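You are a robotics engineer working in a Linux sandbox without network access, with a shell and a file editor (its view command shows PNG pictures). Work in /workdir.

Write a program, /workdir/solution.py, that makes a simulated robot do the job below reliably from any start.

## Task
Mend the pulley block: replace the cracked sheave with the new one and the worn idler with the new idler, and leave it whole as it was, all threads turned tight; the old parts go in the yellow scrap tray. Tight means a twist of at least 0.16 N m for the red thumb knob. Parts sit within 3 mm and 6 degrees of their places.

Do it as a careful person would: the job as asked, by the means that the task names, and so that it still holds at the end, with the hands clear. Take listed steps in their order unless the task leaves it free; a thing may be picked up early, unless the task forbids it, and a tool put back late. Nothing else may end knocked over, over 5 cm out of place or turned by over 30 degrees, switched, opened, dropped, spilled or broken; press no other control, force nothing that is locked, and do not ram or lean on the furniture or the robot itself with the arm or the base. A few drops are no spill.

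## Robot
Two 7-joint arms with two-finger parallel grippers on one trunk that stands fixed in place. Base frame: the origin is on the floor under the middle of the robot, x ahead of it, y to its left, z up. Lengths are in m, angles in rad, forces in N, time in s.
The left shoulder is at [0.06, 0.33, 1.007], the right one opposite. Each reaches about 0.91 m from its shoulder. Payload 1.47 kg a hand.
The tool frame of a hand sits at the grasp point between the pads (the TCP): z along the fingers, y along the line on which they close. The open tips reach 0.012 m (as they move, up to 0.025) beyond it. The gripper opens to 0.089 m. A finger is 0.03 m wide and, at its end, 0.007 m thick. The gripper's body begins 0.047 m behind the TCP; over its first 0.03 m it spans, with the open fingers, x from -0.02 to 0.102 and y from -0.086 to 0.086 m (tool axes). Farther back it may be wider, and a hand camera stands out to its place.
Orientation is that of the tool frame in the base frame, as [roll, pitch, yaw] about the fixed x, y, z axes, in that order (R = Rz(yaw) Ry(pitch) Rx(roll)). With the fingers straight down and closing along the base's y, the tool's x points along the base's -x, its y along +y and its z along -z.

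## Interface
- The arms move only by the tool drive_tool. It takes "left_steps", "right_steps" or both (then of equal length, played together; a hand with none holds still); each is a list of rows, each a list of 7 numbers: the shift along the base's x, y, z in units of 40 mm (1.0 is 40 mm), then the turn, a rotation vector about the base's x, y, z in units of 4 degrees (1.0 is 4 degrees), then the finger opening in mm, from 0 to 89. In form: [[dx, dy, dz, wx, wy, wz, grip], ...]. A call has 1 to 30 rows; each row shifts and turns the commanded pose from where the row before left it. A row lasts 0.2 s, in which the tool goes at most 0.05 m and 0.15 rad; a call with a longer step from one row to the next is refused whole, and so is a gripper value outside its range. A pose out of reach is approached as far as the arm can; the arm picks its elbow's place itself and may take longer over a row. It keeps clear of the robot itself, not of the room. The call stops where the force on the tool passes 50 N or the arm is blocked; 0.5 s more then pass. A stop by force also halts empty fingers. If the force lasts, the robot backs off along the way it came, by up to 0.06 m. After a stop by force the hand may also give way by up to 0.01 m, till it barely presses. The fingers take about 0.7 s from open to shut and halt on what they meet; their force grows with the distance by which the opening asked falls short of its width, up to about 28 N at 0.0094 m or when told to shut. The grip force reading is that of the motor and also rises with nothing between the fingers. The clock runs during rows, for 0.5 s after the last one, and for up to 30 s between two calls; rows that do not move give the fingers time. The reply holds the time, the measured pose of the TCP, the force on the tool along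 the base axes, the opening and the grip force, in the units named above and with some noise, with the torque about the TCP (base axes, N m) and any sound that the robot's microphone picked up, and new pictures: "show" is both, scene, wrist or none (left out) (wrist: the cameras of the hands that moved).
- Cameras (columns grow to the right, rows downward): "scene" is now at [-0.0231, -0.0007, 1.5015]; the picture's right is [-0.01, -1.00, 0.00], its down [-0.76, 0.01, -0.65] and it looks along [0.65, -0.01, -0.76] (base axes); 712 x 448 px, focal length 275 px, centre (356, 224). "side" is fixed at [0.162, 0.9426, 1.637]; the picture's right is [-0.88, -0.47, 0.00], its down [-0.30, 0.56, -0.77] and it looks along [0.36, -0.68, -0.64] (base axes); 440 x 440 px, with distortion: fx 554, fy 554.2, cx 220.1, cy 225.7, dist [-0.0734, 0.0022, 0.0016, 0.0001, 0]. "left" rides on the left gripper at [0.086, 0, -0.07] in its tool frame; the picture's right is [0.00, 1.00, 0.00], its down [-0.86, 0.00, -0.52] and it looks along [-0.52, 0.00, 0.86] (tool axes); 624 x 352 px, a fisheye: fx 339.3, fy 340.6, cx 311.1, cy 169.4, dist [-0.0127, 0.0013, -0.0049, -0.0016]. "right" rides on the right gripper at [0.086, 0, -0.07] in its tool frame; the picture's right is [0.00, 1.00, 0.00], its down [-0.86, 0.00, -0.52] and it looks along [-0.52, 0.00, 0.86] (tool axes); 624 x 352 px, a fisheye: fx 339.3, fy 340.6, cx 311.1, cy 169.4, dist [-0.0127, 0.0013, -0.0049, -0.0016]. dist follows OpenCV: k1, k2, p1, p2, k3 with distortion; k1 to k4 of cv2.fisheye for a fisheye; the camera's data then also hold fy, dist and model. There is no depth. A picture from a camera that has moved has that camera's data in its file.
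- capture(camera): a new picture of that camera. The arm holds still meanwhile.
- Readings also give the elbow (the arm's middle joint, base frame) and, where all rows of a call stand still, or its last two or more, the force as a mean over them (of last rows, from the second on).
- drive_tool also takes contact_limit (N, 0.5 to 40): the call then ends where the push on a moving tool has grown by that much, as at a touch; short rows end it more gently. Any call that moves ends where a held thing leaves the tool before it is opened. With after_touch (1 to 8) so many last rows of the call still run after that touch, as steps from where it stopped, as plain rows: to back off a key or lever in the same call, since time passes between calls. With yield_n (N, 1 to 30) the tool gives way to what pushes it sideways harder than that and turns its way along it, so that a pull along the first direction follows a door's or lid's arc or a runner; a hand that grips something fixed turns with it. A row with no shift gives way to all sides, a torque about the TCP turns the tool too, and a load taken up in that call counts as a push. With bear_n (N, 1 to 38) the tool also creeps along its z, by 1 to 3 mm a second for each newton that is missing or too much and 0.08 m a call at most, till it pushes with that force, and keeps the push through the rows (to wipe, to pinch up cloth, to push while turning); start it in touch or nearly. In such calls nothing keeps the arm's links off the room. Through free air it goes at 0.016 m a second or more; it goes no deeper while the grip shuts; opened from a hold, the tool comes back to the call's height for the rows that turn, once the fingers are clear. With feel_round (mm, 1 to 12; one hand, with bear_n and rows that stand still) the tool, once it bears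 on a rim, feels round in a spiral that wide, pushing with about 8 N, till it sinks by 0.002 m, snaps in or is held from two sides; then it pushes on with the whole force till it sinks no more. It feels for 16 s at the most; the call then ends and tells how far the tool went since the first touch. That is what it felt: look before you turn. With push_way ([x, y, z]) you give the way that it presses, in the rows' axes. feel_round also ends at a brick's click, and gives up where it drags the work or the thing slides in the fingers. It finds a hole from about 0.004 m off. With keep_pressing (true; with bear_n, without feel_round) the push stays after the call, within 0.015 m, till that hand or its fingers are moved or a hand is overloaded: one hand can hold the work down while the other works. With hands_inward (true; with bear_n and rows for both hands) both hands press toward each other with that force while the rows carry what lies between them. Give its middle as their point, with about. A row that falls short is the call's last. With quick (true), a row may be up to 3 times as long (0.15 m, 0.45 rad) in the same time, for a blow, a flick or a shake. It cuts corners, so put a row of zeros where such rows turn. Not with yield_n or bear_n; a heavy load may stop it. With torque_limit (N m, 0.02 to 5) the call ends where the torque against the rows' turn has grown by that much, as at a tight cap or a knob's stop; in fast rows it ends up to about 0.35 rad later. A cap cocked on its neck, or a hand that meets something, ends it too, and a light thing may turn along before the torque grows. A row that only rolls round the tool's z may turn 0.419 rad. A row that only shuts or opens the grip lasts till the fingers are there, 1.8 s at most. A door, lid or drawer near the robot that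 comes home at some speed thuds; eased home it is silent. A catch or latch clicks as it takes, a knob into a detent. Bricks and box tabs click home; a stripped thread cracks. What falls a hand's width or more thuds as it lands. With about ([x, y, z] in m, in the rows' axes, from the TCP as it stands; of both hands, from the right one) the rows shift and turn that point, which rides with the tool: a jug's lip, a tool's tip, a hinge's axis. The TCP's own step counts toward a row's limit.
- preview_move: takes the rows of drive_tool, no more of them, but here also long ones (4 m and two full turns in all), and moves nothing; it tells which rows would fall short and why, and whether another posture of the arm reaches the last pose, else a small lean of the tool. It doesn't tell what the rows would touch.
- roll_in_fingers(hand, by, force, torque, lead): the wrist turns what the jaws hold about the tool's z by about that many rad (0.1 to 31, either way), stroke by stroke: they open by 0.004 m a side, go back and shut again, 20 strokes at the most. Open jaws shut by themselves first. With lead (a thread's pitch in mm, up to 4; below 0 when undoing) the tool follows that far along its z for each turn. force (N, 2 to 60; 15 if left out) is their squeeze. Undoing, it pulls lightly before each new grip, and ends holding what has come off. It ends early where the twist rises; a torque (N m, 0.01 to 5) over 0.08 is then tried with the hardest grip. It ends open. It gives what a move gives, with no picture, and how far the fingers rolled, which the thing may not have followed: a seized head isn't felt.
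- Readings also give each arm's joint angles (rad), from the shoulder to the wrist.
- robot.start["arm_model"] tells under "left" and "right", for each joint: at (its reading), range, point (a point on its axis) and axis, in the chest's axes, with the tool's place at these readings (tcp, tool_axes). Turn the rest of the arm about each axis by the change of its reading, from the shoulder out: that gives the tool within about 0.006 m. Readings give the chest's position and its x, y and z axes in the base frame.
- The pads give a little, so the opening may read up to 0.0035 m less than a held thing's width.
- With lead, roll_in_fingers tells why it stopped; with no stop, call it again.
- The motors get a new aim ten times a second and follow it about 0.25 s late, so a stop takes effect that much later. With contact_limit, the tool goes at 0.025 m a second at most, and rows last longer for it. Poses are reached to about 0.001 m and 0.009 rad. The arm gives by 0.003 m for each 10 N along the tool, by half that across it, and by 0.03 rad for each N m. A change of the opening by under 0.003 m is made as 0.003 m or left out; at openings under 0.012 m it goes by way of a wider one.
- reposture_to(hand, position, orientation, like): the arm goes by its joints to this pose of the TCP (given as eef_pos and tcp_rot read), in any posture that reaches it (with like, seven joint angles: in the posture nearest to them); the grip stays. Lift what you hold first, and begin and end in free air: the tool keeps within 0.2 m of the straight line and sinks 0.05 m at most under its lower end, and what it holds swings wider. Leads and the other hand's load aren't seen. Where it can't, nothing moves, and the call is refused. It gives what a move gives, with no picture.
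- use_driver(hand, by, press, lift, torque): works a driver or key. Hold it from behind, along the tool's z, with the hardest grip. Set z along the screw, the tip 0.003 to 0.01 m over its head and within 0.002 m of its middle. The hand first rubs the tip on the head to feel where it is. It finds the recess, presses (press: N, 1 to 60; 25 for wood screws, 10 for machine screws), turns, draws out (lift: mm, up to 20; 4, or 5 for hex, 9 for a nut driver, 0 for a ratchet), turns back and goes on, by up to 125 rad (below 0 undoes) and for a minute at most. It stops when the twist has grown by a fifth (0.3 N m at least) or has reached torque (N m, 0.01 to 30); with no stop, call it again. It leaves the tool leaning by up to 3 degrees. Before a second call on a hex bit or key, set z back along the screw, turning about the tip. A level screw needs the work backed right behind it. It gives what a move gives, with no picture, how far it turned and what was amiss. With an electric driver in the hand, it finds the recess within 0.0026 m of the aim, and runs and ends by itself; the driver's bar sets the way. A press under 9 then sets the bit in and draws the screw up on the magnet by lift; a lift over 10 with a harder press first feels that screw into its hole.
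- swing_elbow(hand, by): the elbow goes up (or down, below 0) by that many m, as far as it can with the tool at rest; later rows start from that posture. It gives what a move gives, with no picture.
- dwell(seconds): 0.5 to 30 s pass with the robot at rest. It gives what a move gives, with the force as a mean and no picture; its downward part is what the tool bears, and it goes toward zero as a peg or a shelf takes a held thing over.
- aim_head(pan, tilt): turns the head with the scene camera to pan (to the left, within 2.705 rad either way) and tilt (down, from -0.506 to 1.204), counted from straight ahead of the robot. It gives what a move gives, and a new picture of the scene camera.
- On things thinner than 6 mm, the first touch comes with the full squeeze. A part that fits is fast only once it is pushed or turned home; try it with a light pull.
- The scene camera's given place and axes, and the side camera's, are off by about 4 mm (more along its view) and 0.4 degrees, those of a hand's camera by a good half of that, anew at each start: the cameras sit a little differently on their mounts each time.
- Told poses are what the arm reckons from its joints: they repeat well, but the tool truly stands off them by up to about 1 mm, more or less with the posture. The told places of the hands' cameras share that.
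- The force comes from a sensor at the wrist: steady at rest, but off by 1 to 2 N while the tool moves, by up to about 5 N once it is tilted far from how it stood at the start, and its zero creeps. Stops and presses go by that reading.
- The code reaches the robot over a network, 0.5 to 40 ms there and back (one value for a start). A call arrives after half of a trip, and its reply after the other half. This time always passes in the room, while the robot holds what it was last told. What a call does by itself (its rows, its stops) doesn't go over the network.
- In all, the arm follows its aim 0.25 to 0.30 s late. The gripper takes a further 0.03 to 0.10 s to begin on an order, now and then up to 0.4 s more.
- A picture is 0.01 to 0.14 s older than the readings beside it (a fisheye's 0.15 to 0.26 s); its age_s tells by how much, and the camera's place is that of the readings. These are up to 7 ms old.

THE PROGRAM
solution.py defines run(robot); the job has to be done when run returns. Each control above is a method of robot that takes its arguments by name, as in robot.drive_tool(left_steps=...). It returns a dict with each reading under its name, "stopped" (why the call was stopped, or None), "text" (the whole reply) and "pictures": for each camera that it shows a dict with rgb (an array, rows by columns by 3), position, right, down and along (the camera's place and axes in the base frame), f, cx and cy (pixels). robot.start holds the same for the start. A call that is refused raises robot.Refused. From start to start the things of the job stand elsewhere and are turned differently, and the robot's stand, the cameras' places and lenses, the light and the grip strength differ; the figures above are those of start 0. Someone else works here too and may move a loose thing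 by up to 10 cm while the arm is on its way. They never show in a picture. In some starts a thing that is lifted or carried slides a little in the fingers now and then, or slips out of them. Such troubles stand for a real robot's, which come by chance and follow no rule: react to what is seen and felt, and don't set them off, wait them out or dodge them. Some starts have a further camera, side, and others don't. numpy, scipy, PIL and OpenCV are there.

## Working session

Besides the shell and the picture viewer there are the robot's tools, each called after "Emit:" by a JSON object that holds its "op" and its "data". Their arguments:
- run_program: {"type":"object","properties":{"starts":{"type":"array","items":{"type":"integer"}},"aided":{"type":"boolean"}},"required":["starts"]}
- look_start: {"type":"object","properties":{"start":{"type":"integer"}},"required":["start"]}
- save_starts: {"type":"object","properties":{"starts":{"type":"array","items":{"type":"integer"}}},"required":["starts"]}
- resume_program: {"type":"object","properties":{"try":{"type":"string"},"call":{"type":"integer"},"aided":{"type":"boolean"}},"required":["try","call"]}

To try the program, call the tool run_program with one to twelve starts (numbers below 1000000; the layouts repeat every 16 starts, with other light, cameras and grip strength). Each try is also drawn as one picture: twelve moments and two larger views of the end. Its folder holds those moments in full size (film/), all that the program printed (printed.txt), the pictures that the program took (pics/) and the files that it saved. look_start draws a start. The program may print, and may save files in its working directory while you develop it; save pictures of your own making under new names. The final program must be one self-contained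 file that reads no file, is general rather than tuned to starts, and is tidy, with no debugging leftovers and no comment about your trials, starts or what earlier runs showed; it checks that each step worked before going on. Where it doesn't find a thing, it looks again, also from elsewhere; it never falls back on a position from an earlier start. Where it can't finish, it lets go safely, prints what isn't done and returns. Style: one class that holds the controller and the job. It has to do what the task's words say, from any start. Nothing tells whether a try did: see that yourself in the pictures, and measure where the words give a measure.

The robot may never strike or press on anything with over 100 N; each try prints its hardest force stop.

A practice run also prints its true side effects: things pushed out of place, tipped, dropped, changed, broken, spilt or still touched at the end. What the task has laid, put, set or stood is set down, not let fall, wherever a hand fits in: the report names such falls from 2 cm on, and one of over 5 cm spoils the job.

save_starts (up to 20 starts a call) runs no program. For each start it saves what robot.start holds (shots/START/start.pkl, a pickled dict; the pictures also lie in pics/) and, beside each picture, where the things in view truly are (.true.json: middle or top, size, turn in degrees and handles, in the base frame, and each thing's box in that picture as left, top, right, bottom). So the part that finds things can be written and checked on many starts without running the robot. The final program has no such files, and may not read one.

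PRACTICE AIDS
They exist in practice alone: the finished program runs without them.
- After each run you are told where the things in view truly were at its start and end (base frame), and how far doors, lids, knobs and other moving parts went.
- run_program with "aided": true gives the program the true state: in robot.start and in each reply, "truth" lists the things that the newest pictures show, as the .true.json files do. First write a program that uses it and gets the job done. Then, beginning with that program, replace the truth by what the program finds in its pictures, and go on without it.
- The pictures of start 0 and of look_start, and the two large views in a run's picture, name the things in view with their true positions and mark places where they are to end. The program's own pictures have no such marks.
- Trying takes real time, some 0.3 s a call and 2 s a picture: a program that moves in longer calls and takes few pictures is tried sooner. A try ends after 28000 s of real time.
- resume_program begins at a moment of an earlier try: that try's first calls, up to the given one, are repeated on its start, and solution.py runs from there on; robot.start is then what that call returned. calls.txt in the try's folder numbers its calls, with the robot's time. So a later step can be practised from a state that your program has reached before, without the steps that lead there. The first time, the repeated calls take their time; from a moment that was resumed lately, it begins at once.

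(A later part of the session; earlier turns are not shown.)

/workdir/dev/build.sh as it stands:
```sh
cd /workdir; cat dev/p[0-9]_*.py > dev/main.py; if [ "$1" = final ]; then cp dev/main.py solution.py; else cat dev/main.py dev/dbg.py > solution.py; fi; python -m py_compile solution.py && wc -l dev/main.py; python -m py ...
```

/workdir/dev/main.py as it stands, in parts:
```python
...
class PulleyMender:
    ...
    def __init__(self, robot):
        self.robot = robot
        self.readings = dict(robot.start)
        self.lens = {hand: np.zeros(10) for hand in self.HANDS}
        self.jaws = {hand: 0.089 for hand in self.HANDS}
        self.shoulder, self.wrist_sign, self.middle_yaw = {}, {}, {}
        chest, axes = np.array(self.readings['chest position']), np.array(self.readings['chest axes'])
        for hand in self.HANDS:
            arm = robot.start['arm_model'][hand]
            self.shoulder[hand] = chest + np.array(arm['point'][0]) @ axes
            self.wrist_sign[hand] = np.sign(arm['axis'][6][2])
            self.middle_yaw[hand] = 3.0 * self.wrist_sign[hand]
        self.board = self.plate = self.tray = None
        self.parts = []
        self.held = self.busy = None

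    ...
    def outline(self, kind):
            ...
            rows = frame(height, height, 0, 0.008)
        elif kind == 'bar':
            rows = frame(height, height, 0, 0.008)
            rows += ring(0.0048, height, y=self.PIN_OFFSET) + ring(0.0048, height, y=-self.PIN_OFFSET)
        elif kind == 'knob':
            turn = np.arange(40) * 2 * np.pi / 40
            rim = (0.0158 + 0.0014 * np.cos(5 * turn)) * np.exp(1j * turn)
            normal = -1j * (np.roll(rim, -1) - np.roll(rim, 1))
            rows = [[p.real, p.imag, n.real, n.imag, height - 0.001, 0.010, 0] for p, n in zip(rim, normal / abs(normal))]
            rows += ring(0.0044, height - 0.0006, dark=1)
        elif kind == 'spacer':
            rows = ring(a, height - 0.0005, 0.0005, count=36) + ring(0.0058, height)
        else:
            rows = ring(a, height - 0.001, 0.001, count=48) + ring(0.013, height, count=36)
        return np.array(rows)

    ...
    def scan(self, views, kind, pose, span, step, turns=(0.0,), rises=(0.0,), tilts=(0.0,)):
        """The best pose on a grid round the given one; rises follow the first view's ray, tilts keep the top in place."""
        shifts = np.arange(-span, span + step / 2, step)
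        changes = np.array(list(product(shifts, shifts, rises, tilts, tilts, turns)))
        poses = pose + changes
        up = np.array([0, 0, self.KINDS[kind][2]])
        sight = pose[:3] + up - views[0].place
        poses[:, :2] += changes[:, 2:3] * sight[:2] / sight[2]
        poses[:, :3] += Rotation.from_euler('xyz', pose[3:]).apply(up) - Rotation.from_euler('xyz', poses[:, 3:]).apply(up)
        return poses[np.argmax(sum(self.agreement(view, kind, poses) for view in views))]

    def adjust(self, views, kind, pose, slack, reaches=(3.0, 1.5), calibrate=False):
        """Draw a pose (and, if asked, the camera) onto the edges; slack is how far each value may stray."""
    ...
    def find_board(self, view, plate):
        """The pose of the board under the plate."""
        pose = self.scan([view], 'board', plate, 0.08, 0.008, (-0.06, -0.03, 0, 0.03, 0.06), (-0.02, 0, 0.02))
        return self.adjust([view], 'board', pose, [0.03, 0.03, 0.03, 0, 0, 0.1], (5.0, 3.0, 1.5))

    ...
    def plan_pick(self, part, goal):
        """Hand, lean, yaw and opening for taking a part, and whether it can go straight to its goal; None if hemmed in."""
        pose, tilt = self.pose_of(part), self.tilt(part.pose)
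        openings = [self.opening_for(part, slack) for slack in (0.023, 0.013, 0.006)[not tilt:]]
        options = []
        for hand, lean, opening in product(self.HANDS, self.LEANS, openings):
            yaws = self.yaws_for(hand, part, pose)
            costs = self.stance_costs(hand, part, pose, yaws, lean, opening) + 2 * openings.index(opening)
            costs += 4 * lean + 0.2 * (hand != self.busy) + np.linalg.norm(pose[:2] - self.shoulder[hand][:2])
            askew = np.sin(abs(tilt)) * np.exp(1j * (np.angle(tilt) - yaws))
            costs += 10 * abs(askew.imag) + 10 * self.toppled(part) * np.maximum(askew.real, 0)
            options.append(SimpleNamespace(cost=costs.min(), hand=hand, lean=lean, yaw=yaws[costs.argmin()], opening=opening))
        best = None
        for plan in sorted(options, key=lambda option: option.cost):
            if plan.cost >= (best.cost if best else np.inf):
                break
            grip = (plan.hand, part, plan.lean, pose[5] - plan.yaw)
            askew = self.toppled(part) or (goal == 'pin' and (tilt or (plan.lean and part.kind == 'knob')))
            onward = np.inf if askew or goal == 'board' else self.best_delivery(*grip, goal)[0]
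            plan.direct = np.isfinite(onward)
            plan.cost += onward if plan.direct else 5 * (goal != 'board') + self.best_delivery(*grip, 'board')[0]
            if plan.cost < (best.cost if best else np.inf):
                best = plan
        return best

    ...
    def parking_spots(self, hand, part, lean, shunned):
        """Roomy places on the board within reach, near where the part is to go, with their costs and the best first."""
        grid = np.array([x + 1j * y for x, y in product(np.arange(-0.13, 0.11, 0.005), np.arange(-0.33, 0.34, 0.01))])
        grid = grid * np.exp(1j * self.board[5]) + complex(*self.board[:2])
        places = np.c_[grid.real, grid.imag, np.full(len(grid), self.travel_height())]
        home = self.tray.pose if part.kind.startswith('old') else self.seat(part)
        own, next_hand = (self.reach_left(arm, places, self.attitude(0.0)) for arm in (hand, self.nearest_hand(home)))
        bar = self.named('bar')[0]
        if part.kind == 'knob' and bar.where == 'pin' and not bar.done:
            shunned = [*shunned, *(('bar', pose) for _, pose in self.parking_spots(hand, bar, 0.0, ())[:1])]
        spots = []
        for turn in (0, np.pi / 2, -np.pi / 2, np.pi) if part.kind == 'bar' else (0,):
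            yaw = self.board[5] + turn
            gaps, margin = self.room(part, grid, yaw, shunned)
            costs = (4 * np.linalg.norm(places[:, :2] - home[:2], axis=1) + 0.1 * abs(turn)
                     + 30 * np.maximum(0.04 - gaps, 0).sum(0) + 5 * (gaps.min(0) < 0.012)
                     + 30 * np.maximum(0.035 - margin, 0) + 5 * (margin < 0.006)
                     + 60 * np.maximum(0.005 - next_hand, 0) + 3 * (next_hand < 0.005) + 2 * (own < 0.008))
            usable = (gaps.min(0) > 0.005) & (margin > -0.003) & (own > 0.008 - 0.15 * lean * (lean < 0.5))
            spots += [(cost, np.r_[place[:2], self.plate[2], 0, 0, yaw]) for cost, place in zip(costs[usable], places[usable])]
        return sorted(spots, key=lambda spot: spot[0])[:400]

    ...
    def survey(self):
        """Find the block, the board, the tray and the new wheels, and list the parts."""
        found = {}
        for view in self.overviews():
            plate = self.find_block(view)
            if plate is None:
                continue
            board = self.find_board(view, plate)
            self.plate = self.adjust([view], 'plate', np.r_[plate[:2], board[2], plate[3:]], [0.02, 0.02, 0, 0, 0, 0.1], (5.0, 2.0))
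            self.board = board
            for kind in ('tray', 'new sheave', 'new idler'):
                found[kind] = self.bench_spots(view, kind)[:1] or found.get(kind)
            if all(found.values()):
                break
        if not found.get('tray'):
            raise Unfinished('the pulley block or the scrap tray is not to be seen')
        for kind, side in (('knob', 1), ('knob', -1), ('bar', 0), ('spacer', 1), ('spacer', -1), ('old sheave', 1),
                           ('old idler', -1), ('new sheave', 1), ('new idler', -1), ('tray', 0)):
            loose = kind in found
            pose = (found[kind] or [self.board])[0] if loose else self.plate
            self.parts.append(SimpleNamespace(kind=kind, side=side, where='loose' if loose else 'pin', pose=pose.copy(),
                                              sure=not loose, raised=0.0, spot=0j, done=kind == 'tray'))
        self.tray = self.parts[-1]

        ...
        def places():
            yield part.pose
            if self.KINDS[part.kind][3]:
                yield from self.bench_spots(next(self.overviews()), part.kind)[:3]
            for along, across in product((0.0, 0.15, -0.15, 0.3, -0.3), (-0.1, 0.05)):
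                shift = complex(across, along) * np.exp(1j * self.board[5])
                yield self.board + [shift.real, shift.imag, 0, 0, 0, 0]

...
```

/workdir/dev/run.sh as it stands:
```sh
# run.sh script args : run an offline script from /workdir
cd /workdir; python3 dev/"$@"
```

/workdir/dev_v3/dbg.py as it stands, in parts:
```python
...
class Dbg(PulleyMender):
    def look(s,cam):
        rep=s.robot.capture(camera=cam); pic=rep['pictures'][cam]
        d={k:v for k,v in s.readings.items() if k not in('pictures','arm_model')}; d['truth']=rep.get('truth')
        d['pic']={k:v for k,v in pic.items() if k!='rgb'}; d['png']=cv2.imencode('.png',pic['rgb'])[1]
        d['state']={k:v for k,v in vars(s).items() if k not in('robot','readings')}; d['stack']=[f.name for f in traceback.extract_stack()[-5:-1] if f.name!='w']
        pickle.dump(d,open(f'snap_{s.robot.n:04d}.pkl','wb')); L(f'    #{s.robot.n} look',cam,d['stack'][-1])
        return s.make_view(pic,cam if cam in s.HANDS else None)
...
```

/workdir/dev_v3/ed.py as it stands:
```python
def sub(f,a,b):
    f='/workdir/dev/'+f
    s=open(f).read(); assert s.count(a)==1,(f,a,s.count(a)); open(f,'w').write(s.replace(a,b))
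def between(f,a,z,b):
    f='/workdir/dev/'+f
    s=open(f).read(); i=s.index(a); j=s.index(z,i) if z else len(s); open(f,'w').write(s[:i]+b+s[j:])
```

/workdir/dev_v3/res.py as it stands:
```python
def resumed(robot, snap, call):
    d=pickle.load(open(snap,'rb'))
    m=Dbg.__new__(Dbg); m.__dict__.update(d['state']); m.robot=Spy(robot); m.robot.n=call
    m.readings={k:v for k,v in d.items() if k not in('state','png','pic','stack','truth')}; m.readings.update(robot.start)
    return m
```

Emit:
{"op": "run_program", "data": {"starts": [32,33,34,35,36,37,38,39,40,41,42,43]}}

```text
start 32: the program ran to its end; ended at 783 s after 529 calls; force stops 0; side effects: none; picture: runs/025_start32/film.png
truly, at the start (base frame, m): new sheave middle [0.63, 0.38, 0.781], turned -170.0 degrees; new idler middle [0.683, 0.277, 0.781], turned 21.0 degrees; cable keeper middle [0.62, 0.07, 0.806], turned -90.0 degrees; cover bar middle [0.62, 0.07, 0.83], turned -90.0 degrees; red thumb knob middle [0.62, 0.117, 0.845], turned -90.0 degrees; red thumb knob middle [0.62, 0.023, 0.845], turned -90.0 degrees; cracked sheave middle [0.62, 0.117, 0.806], turned -90.0 degrees; worn idler middle [0.62, 0.023, 0.806], turned -90.0 degrees; scrap top [0.61, -0.19, 0.776], turned -90.0 degrees; yellow scrap tray middle [0.61, -0.19, 0.784], turned -90.0 degrees; pulley bracket middle [0.62, 0.07, 0.809], turned -90.0 degrees; pulley board middle [0.65, 0.07, 0.766], turned -90.0 degrees
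truly, at the end (base frame, m): new sheave middle [0.619, 0.117, 0.806], turned 158.0 degrees; new idler middle [0.618, 0.023, 0.806], turned -158.0 degrees; cable keeper middle [0.618, 0.07, 0.806], turned -91.0 degrees; cover bar middle [0.618, 0.069, 0.83], turned -91.0 degrees; red thumb knob middle [0.619, 0.117, 0.845], turned -38.0 degrees; red thumb knob middle [0.617, 0.023, 0.845], turned 177.0 degrees; cracked sheave middle [0.607, -0.159, 0.785], turned -71.0 degrees; worn idler middle [0.61, -0.221, 0.785], turned -90.0 degrees; scrap top [0.61, -0.19, 0.776], turned -90.0 degrees; pulley bracket middle [0.618, 0.07, 0.809], turned -91.0 degrees; pulley board middle [0.65, 0.07, 0.766], turned -90.0 degrees; yellow scrap tray middle [0.61, -0.19, 0.784], turned -90.0 degrees; pulley block leaflet middle [0.929, 0.099, 0.893], turned -89.0 degrees
truly, parts that move: check scale tare button slides from 0 (shut) to 2 (open) mm: -0 at the start, -0 to -0 on the way, -0 at the end
The pulley block is mended.
Traceback (most recent call last):
  File "solution.py", line 1620, in run
    try: m.work()
         ~~~~~~^^
  File "solution.py", line 1553, in work
    with suppress(Slipped, *self.troubles):
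                            ^^^^^^^^^^^^^
AttributeError: 'Dbg' object has no attribute 'troubles'

start 33: the program ran to its end; ended at 780 s after 547 calls; force stops 0; side effects: none; picture: runs/025_start33/film.png
truly, at the start (base frame, m): new sheave middle [0.549, 0.248, 0.781], turned -125.0 degrees; new idler middle [0.437, 0.234, 0.781], turned 47.0 degrees; cable keeper middle [0.52, 0.07, 0.806], turned -90.0 degrees; cover bar middle [0.52, 0.07, 0.83], turned -90.0 degrees; red thumb knob middle [0.52, 0.117, 0.845], turned -90.0 degrees; red thumb knob middle [0.52, 0.023, 0.845], turned -90.0 degrees; cracked sheave middle [0.52, 0.117, 0.806], turned -90.0 degrees; worn idler middle [0.52, 0.023, 0.806], turned -90.0 degrees; scrap top [0.51, -0.19, 0.776], turned -90.0 degrees; yellow scrap tray middle [0.51, -0.19, 0.784], turned -90.0 degrees; pulley bracket middle [0.52, 0.07, 0.809], turned -90.0 degrees; pulley board middle [0.55, 0.07, 0.766], turned -90.0 degrees; pulley block leaflet middle [0.821, 0.149, 0.893], turned -87.0 degrees
truly, at the end (base frame, m): new sheave middle [0.519, 0.117, 0.806], turned -5.0 degrees; new idler middle [0.52, 0.023, 0.806], turned -93.0 degrees; cable keeper middle [0.519, 0.07, 0.806], turned -90.0 degrees; cover bar middle [0.52, 0.07, 0.83], turned -90.0 degrees; red thumb knob middle [0.52, 0.117, 0.845], turned -77.0 degrees; red thumb knob middle [0.519, 0.023, 0.845], turned 120.0 degrees; cracked sheave middle [0.508, -0.16, 0.785], turned -70.0 degrees; worn idler middle [0.511, -0.222, 0.785], turned -90.0 degrees; scrap top [0.51, -0.19, 0.776], turned -90.0 degrees; pulley bracket middle [0.519, 0.07, 0.809], turned -90.0 degrees; pulley board middle [0.55, 0.07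, 0.766], turned -90.0 degrees; yellow scrap tray middle [0.51, -0.19, 0.784], turned -90.0 degrees; pulley block leaflet middle [0.821, 0.149, 0.893], turned -87.0 degrees
truly, parts that move: check scale tare button slides from 0 (shut) to 2 (open) mm: -0 at the start, -0 to -0 on the way, -0 at the end
The pulley block is mended.
Traceback (most recent call last):
  File "solution.py", line 1620, in run
    try: m.work()
         ~~~~~~^^
  File "solution.py", line 1553, in work
    with suppress(Slipped, *self.troubles):
                            ^^^^^^^^^^^^^
AttributeError: 'Dbg' object has no attribute 'troubles'

start 34: the program ran to its end; ended at 801 s after 538 calls; force stops 0; side effects: none; picture: runs/025_start34/film.png
truly, at the start (base frame, m): new sheave middle [0.545, 0.147, 0.781], turned 99.0 degrees; new idler middle [0.564, 0.289, 0.781], turned -132.0 degrees; cable keeper middle [0.62, -0.03, 0.806], turned -90.0 degrees; cover bar middle [0.62, -0.03, 0.83], turned -90.0 degrees; red thumb knob middle [0.62, 0.017, 0.845], turned -90.0 degrees; red thumb knob middle [0.62, -0.077, 0.845], turned -90.0 degrees; cracked sheave middle [0.62, 0.017, 0.806], turned -90.0 degrees; worn idler middle [0.62, -0.077, 0.806], turned -90.0 degrees; scrap top [0.61, -0.29, 0.776], turned -90.0 degrees; yellow scrap tray middle [0.61, -0.29, 0.784], turned -90.0 degrees; pulley bracket middle [0.62, -0.03, 0.809], turned -90.0 degrees; pulley board middle [0.65, -0.03, 0.766], turned -90.0 degrees
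truly, at the end (base frame, m): new sheave middle [0.62, 0.016, 0.806], turned 89.0 degrees; new idler middle [0.62, -0.077, 0.806], turned 48.0 degrees; cable keeper middle [0.62, -0.03, 0.806], turned -90.0 degrees; cover bar middle [0.621, -0.03, 0.83], turned -90.0 degrees; red thumb knob middle [0.62, 0.017, 0.845], turned 139.0 degrees; red thumb knob middle [0.62, -0.077, 0.845], turned -57.0 degrees; cracked sheave middle [0.611, -0.259, 0.785], turned -69.0 degrees; worn idler middle [0.611, -0.32, 0.785], turned -89.0 degrees; scrap top [0.61, -0.29, 0.776], turned -90.0 degrees; pulley bracket middle [0.62, -0.03, 0.809], turned -90.0 degrees; pulley board middle [0.65, -0.03, 0.766], turned -90.0 degrees; yellow scrap tray middle [0.61, -0.29, 0.784], turned -90.0 degrees; pulley block leaflet middle [0.929, 0.113, 0.893], turned -89.0 degrees
truly, parts that move: check scale tare button slides from 0 (shut) to 2 (open) mm: -0 at the start, -0 to -0 on the way, -0 at the end
The pulley block is mended.
Traceback (most recent call last):
  File "solution.py", line 1620, in run
    try: m.work()
         ~~~~~~^^
  File "solution.py", line 1553, in work
    with suppress(Slipped, *self.troubles):
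                            ^^^^^^^^^^^^^
AttributeError: 'Dbg' object has no attribute 'troubles'

start 35: the program ran to its end; ended at 764 s after 523 calls; force stops 0; side effects: none; picture: runs/025_start35/film.png
truly, at the start (base frame, m): brass spacer middle [0.67, -0.033, 0.82], turned -90.0 degrees; new sheave middle [0.721, 0.175, 0.781], turned 103.0 degrees; brass spacer middle [0.67, -0.127, 0.791], turned -90.0 degrees; brass spacer middle [0.67, -0.127, 0.82], turned -90.0 degrees; new idler middle [0.722, 0.067, 0.781], turned 113.0 degrees; cable keeper middle [0.67, -0.08, 0.806], turned -90.0 degrees; cover bar middle [0.67, -0.08, 0.83], turned -90.0 degrees; red thumb knob middle [0.67, -0.033, 0.845], turned -90.0 degrees; red thumb knob middle [0.67, -0.127, 0.845], turned -90.0 degrees; cracked sheave middle [0.67, -0.033, 0.806], turned -90.0 degrees; worn idler middle [0.67, -0.127, 0.806], turned -90.0 degrees; scrap top [0.66, -0.34, 0.776], turned -90.0 degrees; yellow scrap tray middle [0.66, -0.34, 0.784], turned -90.0 degrees; pulley bracket middle [0.67, -0.08, 0.809], turned -90.0 degrees; pulley board middle [0.7, -0.08, 0.766], turned -90.0 degrees
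truly, at the end (base frame, m): brass spacer middle [0.67, -0.033, 0.82], turned -66.0 degrees; new sheave middle [0.67, -0.033, 0.806], turned -7.0 degrees; brass spacer middle [0.669, -0.127, 0.791], turned -90.0 degrees; brass spacer middle [0.669, -0.127, 0.82], turned 109.0 degrees; new idler middle [0.669, -0.127, 0.806], turned 123.0 degrees; cable keeper middle [0.67, -0.08, 0.806], turned -90.0 degrees; cover bar middle [0.67, -0.081, 0.83], turned -90.0 degrees; red thumb knob middle [0.67, -0.033, 0.845], turned 119.0 degrees; red thumb knob middle [0.669, -0.127, 0.845], turned 49.0 degrees; cracked sheave middle [0.66, -0.309, 0.785], turned -71.0 degrees; worn idler middle [0.661, -0.371, 0.785], turned -90.0 degrees; scrap top [0.66, -0.34, 0.776], turned -90.0 degrees; pulley bracket middle [0.67, -0.08, 0.809], turned -90.0 degrees; pulley board middle [0.7, -0.08, 0.766], turned -90.0 degrees; yellow scrap tray middle [0.66, -0.34, 0.784], turned -90.0 degrees; pulley block leaflet middle [0.96, 0.002, 0.893], turned -92.0 degrees
truly, parts that move: check scale tare button slides from 0 (shut) to 2 (open) mm: -0 at the start, -0 to -0 on the way, -0 at the end
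The pulley block is mended.
Traceback (most recent call last):
  File "solution.py", line 1620, in run
    try: m.work()
         ~~~~~~^^
  File "solution.py", line 1553, in work
    with suppress(Slipped, *self.troubles):
                            ^^^^^^^^^^^^^
AttributeError: 'Dbg' object has no attribute 'troubles'

start 36: the program ran to its end; ended at 809 s after 533 calls; force stops 0; side effects: none; picture: runs/025_start36/film.png
truly, at the start (base frame, m): new sheave middle [0.549, 0.074, 0.781], turned -45.0 degrees; new idler middle [0.526, 0.218, 0.781], turned -156.0 degrees; cable keeper middle [0.62, -0.08, 0.806], turned -90.0 degrees; cover bar middle [0.62, -0.08, 0.83], turned -90.0 degrees; red thumb knob middle [0.62, -0.033, 0.845], turned -90.0 degrees; red thumb knob middle [0.62, -0.127, 0.845], turned -90.0 degrees; cracked sheave middle [0.62, -0.033, 0.806], turned -90.0 degrees; worn idler middle [0.62, -0.127, 0.806], turned -90.0 degrees; scrap top [0.61, -0.34, 0.776], turned -90.0 degrees; pulley bracket middle [0.62, -0.08, 0.809], turned -90.0 degrees; yellow scrap tray middle [0.61, -0.34, 0.784], turned -90.0 degrees; pulley board middle [0.65, -0.08, 0.766], turned -90.0 degrees
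truly, at the end (base frame, m): new sheave middle [0.62, -0.033, 0.806], turned -45.0 degrees; new idler middle [0.62, -0.127, 0.806], turned 74.0 degrees; cable keeper middle [0.62, -0.08, 0.806], turned -90.0 degrees; cover bar middle [0.621, -0.079, 0.83], turned -90.0 degrees; red thumb knob middle [0.62, -0.033, 0.845], turned 68.0 degrees; red thumb knob middle [0.62, -0.127, 0.845], turned -62.0 degrees; cracked sheave middle [0.608, -0.31, 0.785], turned -70.0 degrees; worn idler middle [0.61, -0.37, 0.785], turned -89.0 degrees; scrap top [0.61, -0.34, 0.776], turned -90.0 degrees; pulley bracket middle [0.62, -0.08, 0.809], turned -90.0 degrees; pulley board middle [0.65, -0.08, 0.766], turned -90.0 degrees; yellow scrap tray middle [0.61, -0.34, 0.784], turned -90.0 degrees; pulley block leaflet middle [0.916, -0.042, 0.893], turned -86.0 degrees
truly, parts that move: check scale tare button slides from 0 (shut) to 2 (open) mm: -0 at the start, -0 to -0 on the way, -0 at the end
The pulley block is mended.
Traceback (most recent call last):
  File "solution.py", line 1620, in run
    try: m.work()
         ~~~~~~^^
  File "solution.py", line 1553, in work
    with suppress(Slipped, *self.troubles):
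                            ^^^^^^^^^^^^^
AttributeError: 'Dbg' object has no attribute 'troubles'

start 37: the program ran to its end; ended at 811 s after 542 calls; force stops 0; side effects: none; picture: runs/025_start37/film.png
truly, at the start (base frame, m): new sheave middle [0.622, 0.129, 0.781], turned -143.0 degrees; new idler middle [0.561, 0.26, 0.781], turned -108.0 degrees; cable keeper middle [0.62, -0.03, 0.806], turned -90.0 degrees; cover bar middle [0.62, -0.03, 0.83], turned -90.0 degrees; red thumb knob middle [0.62, 0.017, 0.845], turned -90.0 degrees; red thumb knob middle [0.62, -0.077, 0.845], turned -90.0 degrees; cracked sheave middle [0.62, 0.017, 0.806], turned -90.0 degrees; worn idler middle [0.62, -0.077, 0.806], turned -90.0 degrees; scrap top [0.61, -0.29, 0.776], turned -90.0 degrees; yellow scrap tray middle [0.61, -0.29, 0.784], turned -90.0 degrees; pulley bracket middle [0.62, -0.03, 0.809], turned -90.0 degrees; pulley board middle [0.65, -0.03, 0.766], turned -90.0 degrees
truly, at the end (base frame, m): new sheave middle [0.62, 0.017, 0.806], turned -163.0 degrees; new idler middle [0.62, -0.077, 0.806], turned 72.0 degrees; cable keeper middle [0.62, -0.029, 0.806], turned -90.0 degrees; cover bar middle [0.62, -0.029, 0.83], turned -90.0 degrees; red thumb knob middle [0.62, 0.018, 0.845], turned 142.0 degrees; red thumb knob middle [0.62, -0.076, 0.845], turned -137.0 degrees; cracked sheave middle [0.607, -0.259, 0.785], turned -69.0 degrees; worn idler middle [0.61, -0.321, 0.785], turned -89.0 degrees; scrap top [0.61, -0.29, 0.776], turned -90.0 degrees; pulley bracket middle [0.62, -0.029, 0.809], turned -90.0 degrees; pulley board middle [0.65, -0.03, 0.766], turned -90.0 degrees; yellow scrap tray middle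 [0.61, -0.29, 0.784], turned -90.0 degrees; pulley block leaflet middle [0.924, 0.012, 0.893], turned -91.0 degrees
truly, parts that move: check scale tare button slides from 0 (shut) to 2 (open) mm: -0 at the start, -0 to -0 on the way, -0 at the end
The pulley block is mended.
Traceback (most recent call last):
  File "solution.py", line 1620, in run
    try: m.work()
         ~~~~~~^^
  File "solution.py", line 1553, in work
    with suppress(Slipped, *self.troubles):
                            ^^^^^^^^^^^^^
AttributeError: 'Dbg' object has no attribute 'troubles'

start 38: the program ran to its end; ended at 858 s after 576 calls; force stops 0; side effects: none; picture: runs/025_start38/film.png
truly, at the start (base frame, m): new sheave middle [0.628, 0.481, 0.778], turned 136.0 degrees; new idler middle [0.641, 0.297, 0.781], turned 124.0 degrees; cable keeper middle [0.67, 0.12, 0.806], turned -90.0 degrees; cover bar middle [0.67, 0.12, 0.83], turned -90.0 degrees; red thumb knob middle [0.67, 0.167, 0.845], turned -90.0 degrees; red thumb knob middle [0.67, 0.073, 0.845], turned -90.0 degrees; cracked sheave middle [0.67, 0.167, 0.806], turned -90.0 degrees; worn idler middle [0.67, 0.073, 0.806], turned -90.0 degrees; scrap top [0.66, -0.14, 0.776], turned -90.0 degrees; yellow scrap tray middle [0.66, -0.14, 0.784], turned -90.0 degrees; pulley bracket middle [0.67, 0.12, 0.809], turned -90.0 degrees
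truly, at the end (base frame, m): new sheave middle [0.669, 0.167, 0.806], turned 106.0 degrees; new idler middle [0.67, 0.073, 0.806], turned -46.0 degrees; cable keeper middle [0.67, 0.12, 0.806], turned -90.0 degrees; cover bar middle [0.67, 0.12, 0.83], turned -90.0 degrees; red thumb knob middle [0.67, 0.167, 0.845], turned -111.0 degrees; red thumb knob middle [0.669, 0.073, 0.845], turned -108.0 degrees; cracked sheave middle [0.626, -0.141, 0.785], turned -21.0 degrees; worn idler middle [0.688, -0.141, 0.785], turned -140.0 degrees; scrap top [0.66, -0.14, 0.776], turned -90.0 degrees; pulley bracket middle [0.669, 0.12, 0.809], turned -90.0 degrees; pulley board middle [0.7, 0.12, 0.766], turned -90.0 degrees; yellow scrap tray middle [0.66, -0.14, 0.784], turned -90.0 degrees; pulley block leaflet middle [0.966, 0.186, 0.893], turned -92.0 degrees
truly, parts that move: check scale tare button slides from 0 (shut) to 2 (open) mm: -0 at the start, -0 to -0 on the way, -0 at the end
The pulley block is mended.
Traceback (most recent call last):
  File "solution.py", line 1620, in run
    try: m.work()
         ~~~~~~^^
  File "solution.py", line 1553, in work
    with suppress(Slipped, *self.troubles):
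                            ^^^^^^^^^^^^^
AttributeError: 'Dbg' object has no attribute 'troubles'

start 39: the program ran to its end; ended at 774 s after 524 calls; force stops 0; side effects: none; picture: runs/025_start39/film.png
truly, at the start (base frame, m): brass spacer middle [0.67, 0.167, 0.82], turned -90.0 degrees; new sheave middle [0.609, 0.351, 0.781], turned -168.0 degrees; brass spacer middle [0.67, 0.073, 0.791], turned -90.0 degrees; brass spacer middle [0.67, 0.073, 0.82], turned -90.0 degrees; new idler middle [0.744, 0.37, 0.781], turned 27.0 degrees; cable keeper middle [0.67, 0.12, 0.806], turned -90.0 degrees; cover bar middle [0.67, 0.12, 0.83], turned -90.0 degrees; red thumb knob middle [0.67, 0.167, 0.845], turned -90.0 degrees; red thumb knob middle [0.67, 0.073, 0.845], turned -90.0 degrees; cracked sheave middle [0.67, 0.167, 0.806], turned -90.0 degrees; worn idler middle [0.67, 0.073, 0.806], turned -90.0 degrees; scrap top [0.66, -0.14, 0.776], turned -90.0 degrees; yellow scrap tray middle [0.66, -0.14, 0.784], turned -90.0 degrees; pulley bracket middle [0.67, 0.12, 0.809], turned -90.0 degrees; pulley board middle [0.7, 0.12, 0.766], turned -90.0 degrees
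truly, at the end (base frame, m): brass spacer middle [0.67, 0.167, 0.82], turned 47.0 degrees; new sheave middle [0.67, 0.167, 0.806], turned -179.0 degrees; brass spacer middle [0.67, 0.073, 0.791], turned -90.0 degrees; brass spacer middle [0.669, 0.073, 0.82], turned 133.0 degrees; new idler middle [0.67, 0.073, 0.806], turned -152.0 degrees; cable keeper middle [0.67, 0.12, 0.806], turned -90.0 degrees; cover bar middle [0.67, 0.12, 0.83], turned -90.0 degrees; red thumb knob middle [0.67, 0.167, 0.845], turned 65.0 degrees; red thumb knob middle [0.67, 0.073, 0.845], turned -76.0 degrees; cracked sheave middle [0.628, -0.139, 0.785], turned -40.0 degrees; worn idler middle [0.688, -0.141, 0.785], turned -140.0 degrees; scrap top [0.66, -0.14, 0.776], turned -90.0 degrees; pulley bracket middle [0.67, 0.12, 0.809], turned -90.0 degrees; pulley board middle [0.7, 0.12, 0.766], turned -90.0 degrees; yellow scrap tray middle [0.66, -0.14, 0.784], turned -90.0 degrees; pulley block leaflet middle [0.965, 0.226, 0.893], turned -89.0 degrees
truly, parts that move: check scale tare button slides from 0 (shut) to 2 (open) mm: -0 at the start, -0 to -0 on the way, -0 at the end
The pulley block is mended.
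Traceback (most recent call last):
  File "solution.py", line 1620, in run
    try: m.work()
         ~~~~~~^^
  File "solution.py", line 1553, in work
    with suppress(Slipped, *self.troubles):
                            ^^^^^^^^^^^^^
AttributeError: 'Dbg' object has no attribute 'troubles'

start 40: the program ran to its end; ended at 831 s after 582 calls; force stops 0; side effects: none; picture: runs/025_start40/film.png
truly, at the start (base frame, m): new sheave middle [0.681, 0.156, 0.781], turned -174.0 degrees; brass spacer middle [0.67, -0.077, 0.791], turned -90.0 degrees; brass spacer middle [0.67, -0.077, 0.82], turned -90.0 degrees; new idler middle [0.573, 0.204, 0.781], turned -40.0 degrees; cable keeper middle [0.67, -0.03, 0.806], turned -90.0 degrees; cover bar middle [0.67, -0.03, 0.83], turned -90.0 degrees; red thumb knob middle [0.67, 0.017, 0.845], turned -90.0 degrees; red thumb knob middle [0.67, -0.077, 0.845], turned -90.0 degrees; cracked sheave middle [0.67, 0.017, 0.806], turned -90.0 degrees; worn idler middle [0.67, -0.077, 0.806], turned -90.0 degrees; scrap top [0.66, -0.29, 0.776], turned -90.0 degrees; yellow scrap tray middle [0.66, -0.29, 0.784], turned -90.0 degrees; pulley bracket middle [0.67, -0.03, 0.809], turned -90.0 degrees; pulley board middle [0.7, -0.03, 0.766], turned -90.0 degrees
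truly, at the end (base frame, m): new sheave middle [0.67, 0.018, 0.806], turned 176.0 degrees; brass spacer middle [0.67, -0.076, 0.791], turned -90.0 degrees; brass spacer middle [0.67, -0.076, 0.82], turned 89.0 degrees; new idler middle [0.67, -0.076, 0.806], turned 150.0 degrees; cable keeper middle [0.669, -0.029, 0.806], turned -90.0 degrees; cover bar middle [0.669, -0.028, 0.83], turned -90.0 degrees; red thumb knob middle [0.67, 0.018, 0.845], turned 53.0 degrees; red thumb knob middle [0.67, -0.076, 0.845], turned 45.0 degrees; cracked sheave middle [0.66, -0.26, 0.785], turned -70.0 degrees; worn idler middle [0.659, -0.322, 0.785], turned -89.0 degrees; scrap top [0.66, -0.29, 0.776], turned -90.0 degrees; pulley bracket middle [0.67, -0.029, 0.809], turned -90.0 degrees; pulley board middle [0.7, -0.03, 0.766], turned -90.0 degrees; yellow scrap tray middle [0.66, -0.29, 0.784], turned -90.0 degrees; pulley block leaflet middle [0.967, 0.056, 0.893], turned -88.0 degrees
truly, parts that move: check scale tare button slides from 0 (shut) to 2 (open) mm: -0 at the start, -0 to -0 on the way, -0 at the end
The pulley block is mended.
Traceback (most recent call last):
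  File "solution.py", line 1620, in run
    try: m.work()
         ~~~~~~^^
  File "solution.py", line 1553, in work
    with suppress(Slipped, *self.troubles):
                            ^^^^^^^^^^^^^
AttributeError: 'Dbg' object has no attribute 'troubles'

start 41: the program ran to its end; ended at 786 s after 531 calls; force stops 0; side effects: none; picture: runs/025_start41/film.png
truly, at the start (base frame, m): new sheave middle [0.553, 0.36, 0.781], turned -9.0 degrees; new idler middle [0.69, 0.192, 0.781], turned -121.0 degrees; cable keeper middle [0.62, 0.02, 0.806], turned -90.0 degrees; cover bar middle [0.62, 0.02, 0.83], turned -90.0 degrees; red thumb knob middle [0.62, 0.067, 0.845], turned -90.0 degrees; red thumb knob middle [0.62, -0.027, 0.845], turned -90.0 degrees; cracked sheave middle [0.62, 0.067, 0.806], turned -90.0 degrees; worn idler middle [0.62, -0.027, 0.806], turned -90.0 degrees; scrap top [0.61, -0.24, 0.776], turned -90.0 degrees; yellow scrap tray middle [0.61, -0.24, 0.784], turned -90.0 degrees; pulley bracket middle [0.62, 0.02, 0.809], turned -90.0 degrees; pulley board middle [0.65, 0.02, 0.766], turned -90.0 degrees
truly, at the end (base frame, m): new sheave middle [0.621, 0.067, 0.806], turned 121.0 degrees; new idler middle [0.621, -0.027, 0.806], turned 94.0 degrees; cable keeper middle [0.62, 0.02, 0.806], turned -90.0 degrees; cover bar middle [0.621, 0.019, 0.83], turned -90.0 degrees; red thumb knob middle [0.62, 0.067, 0.845], turned -115.0 degrees; red thumb knob middle [0.62, -0.027, 0.845], turned 118.0 degrees; cracked sheave middle [0.61, -0.209, 0.785], turned -70.0 degrees; worn idler middle [0.61, -0.27, 0.785], turned -91.0 degrees; scrap top [0.61, -0.24, 0.776], turned -90.0 degrees; pulley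 bracket middle [0.62, 0.02, 0.809], turned -90.0 degrees; pulley board middle [0.65, 0.02, 0.766], turned -90.0 degrees; yellow scrap tray middle [0.61, -0.24, 0.784], turned -90.0 degrees; pulley block leaflet middle [0.918, 0.101, 0.893], turned -89.0 degrees
truly, parts that move: check scale tare button slides from 0 (shut) to 2 (open) mm: -0 at the start, -0 to -0 on the way, -0 at the end
The pulley block is mended.
Traceback (most recent call last):
  File "solution.py", line 1620, in run
    try: m.work()
         ~~~~~~^^
  File "solution.py", line 1553, in work
    with suppress(Slipped, *self.troubles):
                            ^^^^^^^^^^^^^
AttributeError: 'Dbg' object has no attribute 'troubles'

start 42: the program ran to its end; ended at 811 s after 547 calls; force stops 0; side effects: none; picture: runs/025_start42/film.png
truly, at the start (base frame, m): brass spacer middle [0.62, 0.017, 0.82], turned -90.0 degrees; new sheave middle [0.556, 0.311, 0.781], turned -11.0 degrees; brass spacer middle [0.62, -0.077, 0.791], turned -90.0 degrees; brass spacer middle [0.62, -0.077, 0.82], turned -90.0 degrees; new idler middle [0.661, 0.246, 0.781], turned -134.0 degrees; cable keeper middle [0.62, -0.03, 0.806], turned -90.0 degrees; cover bar middle [0.62, -0.03, 0.83], turned -90.0 degrees; red thumb knob middle [0.62, 0.017, 0.845], turned -90.0 degrees; red thumb knob middle [0.62, -0.077, 0.845], turned -90.0 degrees; cracked sheave middle [0.62, 0.017, 0.806], turned -90.0 degrees; worn idler middle [0.62, -0.077, 0.806], turned -90.0 degrees; scrap top [0.61, -0.29, 0.776], turned -90.0 degrees; pulley bracket middle [0.62, -0.03, 0.809], turned -90.0 degrees; pulley board middle [0.65, -0.03, 0.766], turned -90.0 degrees; yellow scrap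 tray middle [0.61, -0.29, 0.784], turned -90.0 degrees
truly, at the end (base frame, m): brass spacer middle [0.621, 0.017, 0.82], turned -111.0 degrees; new sheave middle [0.62, 0.017, 0.806], turned -31.0 degrees; brass spacer middle [0.62, -0.077, 0.791], turned -90.0 degrees; brass spacer middle [0.62, -0.077, 0.82], turned 158.0 degrees; new idler middle [0.62, -0.077, 0.806], turned 46.0 degrees; cable keeper middle [0.62, -0.03, 0.806], turned -90.0 degrees; cover bar middle [0.62, -0.029, 0.83], turned -90.0 degrees; red thumb knob middle [0.62, 0.017, 0.845], turned 107.0 degrees; red thumb knob middle [0.62, -0.077, 0.845], turned -96.0 degrees; cracked sheave middle [0.611, -0.259, 0.785], turned -70.0 degrees; worn idler middle [0.611, -0.321, 0.785], turned -89.0 degrees; scrap top [0.61, -0.29, 0.776], turned -90.0 degrees; pulley bracket middle [0.62, -0.03, 0.809], turned -90.0 degrees; pulley board middle [0.65, -0.03, 0.766], turned -90.0 degrees; yellow scrap tray middle [0.61, -0.29, 0.784], turned -90.0 degrees; pulley block leaflet middle [0.908, 0.047, 0.893], turned -92.0 degrees
truly, parts that move: check scale tare button slides from 0 (shut) to 2 (open) mm: -0 at the start, -0 to -0 on the way, -0 at the end
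The pulley block is mended.
Traceback (most recent call last):
  File "solution.py", line 1620, in run
    try: m.work()
         ~~~~~~^^
  File "solution.py", line 1553, in work
    with suppress(Slipped, *self.troubles):
                            ^^^^^^^^^^^^^
AttributeError: 'Dbg' object has no attribute 'troubles'

start 43: the program ran to its end; ended at 758 s after 514 calls; force stops 0; side effects: none; picture: runs/025_start43/film.png
truly, at the start (base frame, m): new sheave middle [0.735, 0.287, 0.781], turned -102.0 degrees; new idler middle [0.643, 0.387, 0.781], turned 97.0 degrees; cable keeper middle [0.67, 0.07, 0.806], turned -90.0 degrees; cover bar middle [0.67, 0.07, 0.83], turned -90.0 degrees; red thumb knob middle [0.67, 0.117, 0.845], turned -90.0 degrees; red thumb knob middle [0.67, 0.023, 0.845], turned -90.0 degrees; cracked sheave middle [0.67, 0.117, 0.806], turned -90.0 degrees; worn idler middle [0.67, 0.023, 0.806], turned -90.0 degrees; scrap top [0.66, -0.19, 0.776], turned -90.0 degrees; yellow scrap tray middle [0.66, -0.19, 0.784], turned -90.0 degrees; pulley bracket middle [0.67, 0.07, 0.809], turned -90.0 degrees
truly, at the end (base frame, m): new sheave middle [0.67, 0.117, 0.806], turned 28.0 degrees; new idler middle [0.669, 0.023, 0.806], turned -44.0 degrees; cable keeper middle [0.669, 0.07, 0.806], turned -90.0 degrees; cover bar middle [0.67, 0.07, 0.83], turned -90.0 degrees; red thumb knob middle [0.67, 0.117, 0.845], turned -41.0 degrees; red thumb knob middle [0.669, 0.023, 0.845], turned -111.0 degrees; cracked sheave middle [0.66, -0.16, 0.785], turned -71.0 degrees; worn idler middle [0.66, -0.221, 0.785], turned -80.0 degrees; scrap top [0.66, -0.19, 0.776], turned -90.0 degrees; pulley bracket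 middle [0.669, 0.07, 0.809], turned -90.0 degrees; pulley board middle [0.7, 0.07, 0.766], turned -90.0 degrees; yellow scrap tray middle [0.66, -0.19, 0.784], turned -90.0 degrees; pulley block leaflet middle [0.977, 0.118, 0.893], turned -92.0 degrees
truly, parts that move: check scale tare button slides from 0 (shut) to 2 (open) mm: -0 at the start, -0 to -0 on the way, -0 at the end
The pulley block is mended.
Traceback (most recent call last):
  File "solution.py", line 1620, in run
    try: m.work()
         ~~~~~~^^
  File "solution.py", line 1553, in work
    with suppress(Slipped, *self.troubles):
                            ^^^^^^^^^^^^^
AttributeError: 'Dbg' object has no attribute 'troubles'
```

```bash
cd /workdir/dev && python3 - <<'E'
from ed import *
sub('p1_arm.py',"        self.readings = dict(robot.start)","        self.troubles = (Unfinished, robot.Refused)\n        self.readings = dict(robot.start)")
sub('p2_vision.py','''            rows = [[p.real, p.imag, n.real, n.imag, height - 0.001, 0.010, 0] for p, n in zip(rim, normal / abs(normal))]''',
'''            normal /= abs(normal)
            rows = [[p.real, p.imag, n.real, n.imag, height - 0.001, 0.010, 0] for p, n in zip(rim, normal)]''')
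sub('p2_vision.py','"""The best pose on a grid round the given one; rises follow the first view\'s ray, tilts keep the top in place."""',
 '"""The best pose on a grid round a given one. Rises follow the first view\'s ray; tilts pivot on the top."""')
sub('p2_vision.py','''        poses[:, :3] += Rotation.from_euler('xyz', pose[3:]).apply(up) - Rotation.from_euler('xyz', poses[:, 3:]).apply(up)
''','''        poses[:, :3] += Rotation.from_euler('xyz', pose[3:]).apply(up)
        poses[:, :3] -= Rotation.from_euler('xyz', poses[:, 3:]).apply(up)
''')
sub('p4_plan.py','"""Hand, lean, yaw and opening for taking a part, and whether it can go straight to its goal; None if hemmed in."""',
 '"""Hand, lean, yaw and opening to take a part, and whether it can go straight on; None if it is hemmed in."""')
sub('p4_plan.py','''            options.append(SimpleNamespace(cost=costs.min(), hand=hand, lean=lean, yaw=yaws[costs.argmin()], opening=opening))''',
'''            yaw = yaws[costs.argmin()]
            options.append(SimpleNamespace(cost=costs.min(), hand=hand, lean=lean, yaw=yaw, opening=opening))''')
sub('p4_plan.py','''            spots += [(cost, np.r_[place[:2], self.plate[2], 0, 0, yaw]) for cost, place in zip(costs[usable], places[usable])]''',
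'''            spots += [(costs[i], np.r_[places[i, :2], self.plate[2], 0, 0, yaw]) for i in np.flatnonzero(usable)]''')
between('p5_look.py',"            board = self.find_board(view, plate)","            for kind in ('tray',",
'''            self.board = self.find_board(view, plate)
            plate[2] = self.board[2]
            self.plate = self.adjust([view], 'plate', plate, [0.02, 0.02, 0, 0, 0, 0.1], (5.0, 2.0))
''')
sub('res.py',"m.robot.n=call","m.robot.n=call; m.troubles=(Unfinished,robot.Refused)")
sub('dbg.py',"if k not in('robot','readings')","if k not in('robot','readings','troubles')")
print('all edits in')
E
sh build.sh; awk 'length>120' main.py | wc -l; sh run.sh t9.py 3 7 | cut -c1-80
cd ..; for s in $(seq 32 43); do echo "--- $s"; sh dev/brief.sh 025_start$s | grep -E 'DROP|!|shove|-F|\.\.\.\.|search' | cut -c1-200; done | grep -v 'old sheave tray t[0-9]* *: search\( unf\)*$'; grep -E '^== |follow_plate' runs/025_start32/log.txt | cut -c1-80 | paste - - | cut -c1-120 | head -24
```

```text
all edits in
1562 dev/main.py
0
3 [671. -79.] kno r0.1 g41 m38 | kno r g13 m8 | bar r g38 m48 T0 | spa r g25 m10
7 [675. 113.] kno l g43 m43 | kno l g14 m48 | bar l g35 m38 T90 | spa l g38 m20 
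--- 32
 unf unf search unf search
new sheave pin t427 : unf search
--- 33
 unf unf search unf search
knob pin t648  : unf......
--- 34
 unf unf search search
spacer pin t469  : search..
--- 35
 unf unf search search
knob pin t643  :......
--- 36
 unf unf search search
knob pin t670  : unf......
--- 37
 unf unf search search
spacer pin t467  :....
spacer pin t507  : search unf
--- 38
 unf unf search unf search
old idler tray t399 : unf !pick:Slipped
new sheave pin t439 : unf park search
spacer pin t547  : search close_in-F search close_in-F search
--- 39
 unf unf search unf search
new sheave pin t420 : unf search
--- 40
 unf unf search search
spacer pin t465  :......
knob pin t687  : unf..........
--- 41
 unf unf search unf search
--- 42
 unf unf search search
spacer pin t459  : search
spacer pin t491  : search unf
knob pin t670  : unf......
--- 43
 unf unf search unf search
knob pin t528  : search..
== transfer knob board t77	  > follow_plate plate at [619.3  69.7 772. ] rpy[ 0.   0.  -0.3] score 0.60
== transfer knob board t195	  > follow_plate plate at [619.6  70.7 772. ] rpy[0. 0. 0.] score 0.79
== transfer bar board t309	  > follow_plate plate at [617.7  69.5 772. ] rpy[ 0.  0. -1.] score 0.78
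  > follow_plate plate at [617.3  69.8 772. ] rpy[ 0.   0.  -0.9] score 0.94	== transfer spacer board t332
  > follow_plate plate at [617.9  69.8 772. ] rpy[ 0.   0.  -1.1] score 0.94	== transfer spacer board t352
  > follow_plate plate at [618.3  69.6 772. ] rpy[ 0.  0. -1.] score 0.87	== transfer old sheave tray t373
  > follow_plate plate at [618.   69.7 772. ] rpy[ 0.   0.  -0.6] score 0.86	== transfer old idler tray t405
  > follow_plate plate at [617.5  69.8 772. ] rpy[ 0.   0.  -0.6] score 0.94	== transfer new sheave pin t427
  > follow_plate plate at [617.6  68.9 772. ] rpy[ 0.  0. -1.] score 0.54	== transfer new idler pin t472
  > follow_plate plate at [617.9  69.5 772. ] rpy[ 0.  0. -1.] score 0.63	== transfer spacer pin t498
  > follow_plate plate at [618.   69.3 772. ] rpy[ 0.   0.  -0.8] score 0.89	== transfer spacer pin t520
  > follow_plate plate at [618.2  69.7 772. ] rpy[ 0.  0. -1.] score 0.90	== transfer bar pin t542
  > follow_plate plate at [618.   69.7 772. ] rpy[ 0.   0.  -0.9] score 0.72	== transfer knob pin t561
  > follow_plate plate at [617.8  70.  772. ] rpy[ 0.  0. -1.] score 0.76	== transfer knob pin t674
  > follow_plate plate at [617.5  70.5 772. ] rpy[ 0.   0.  -0.8] score 0.61	
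```

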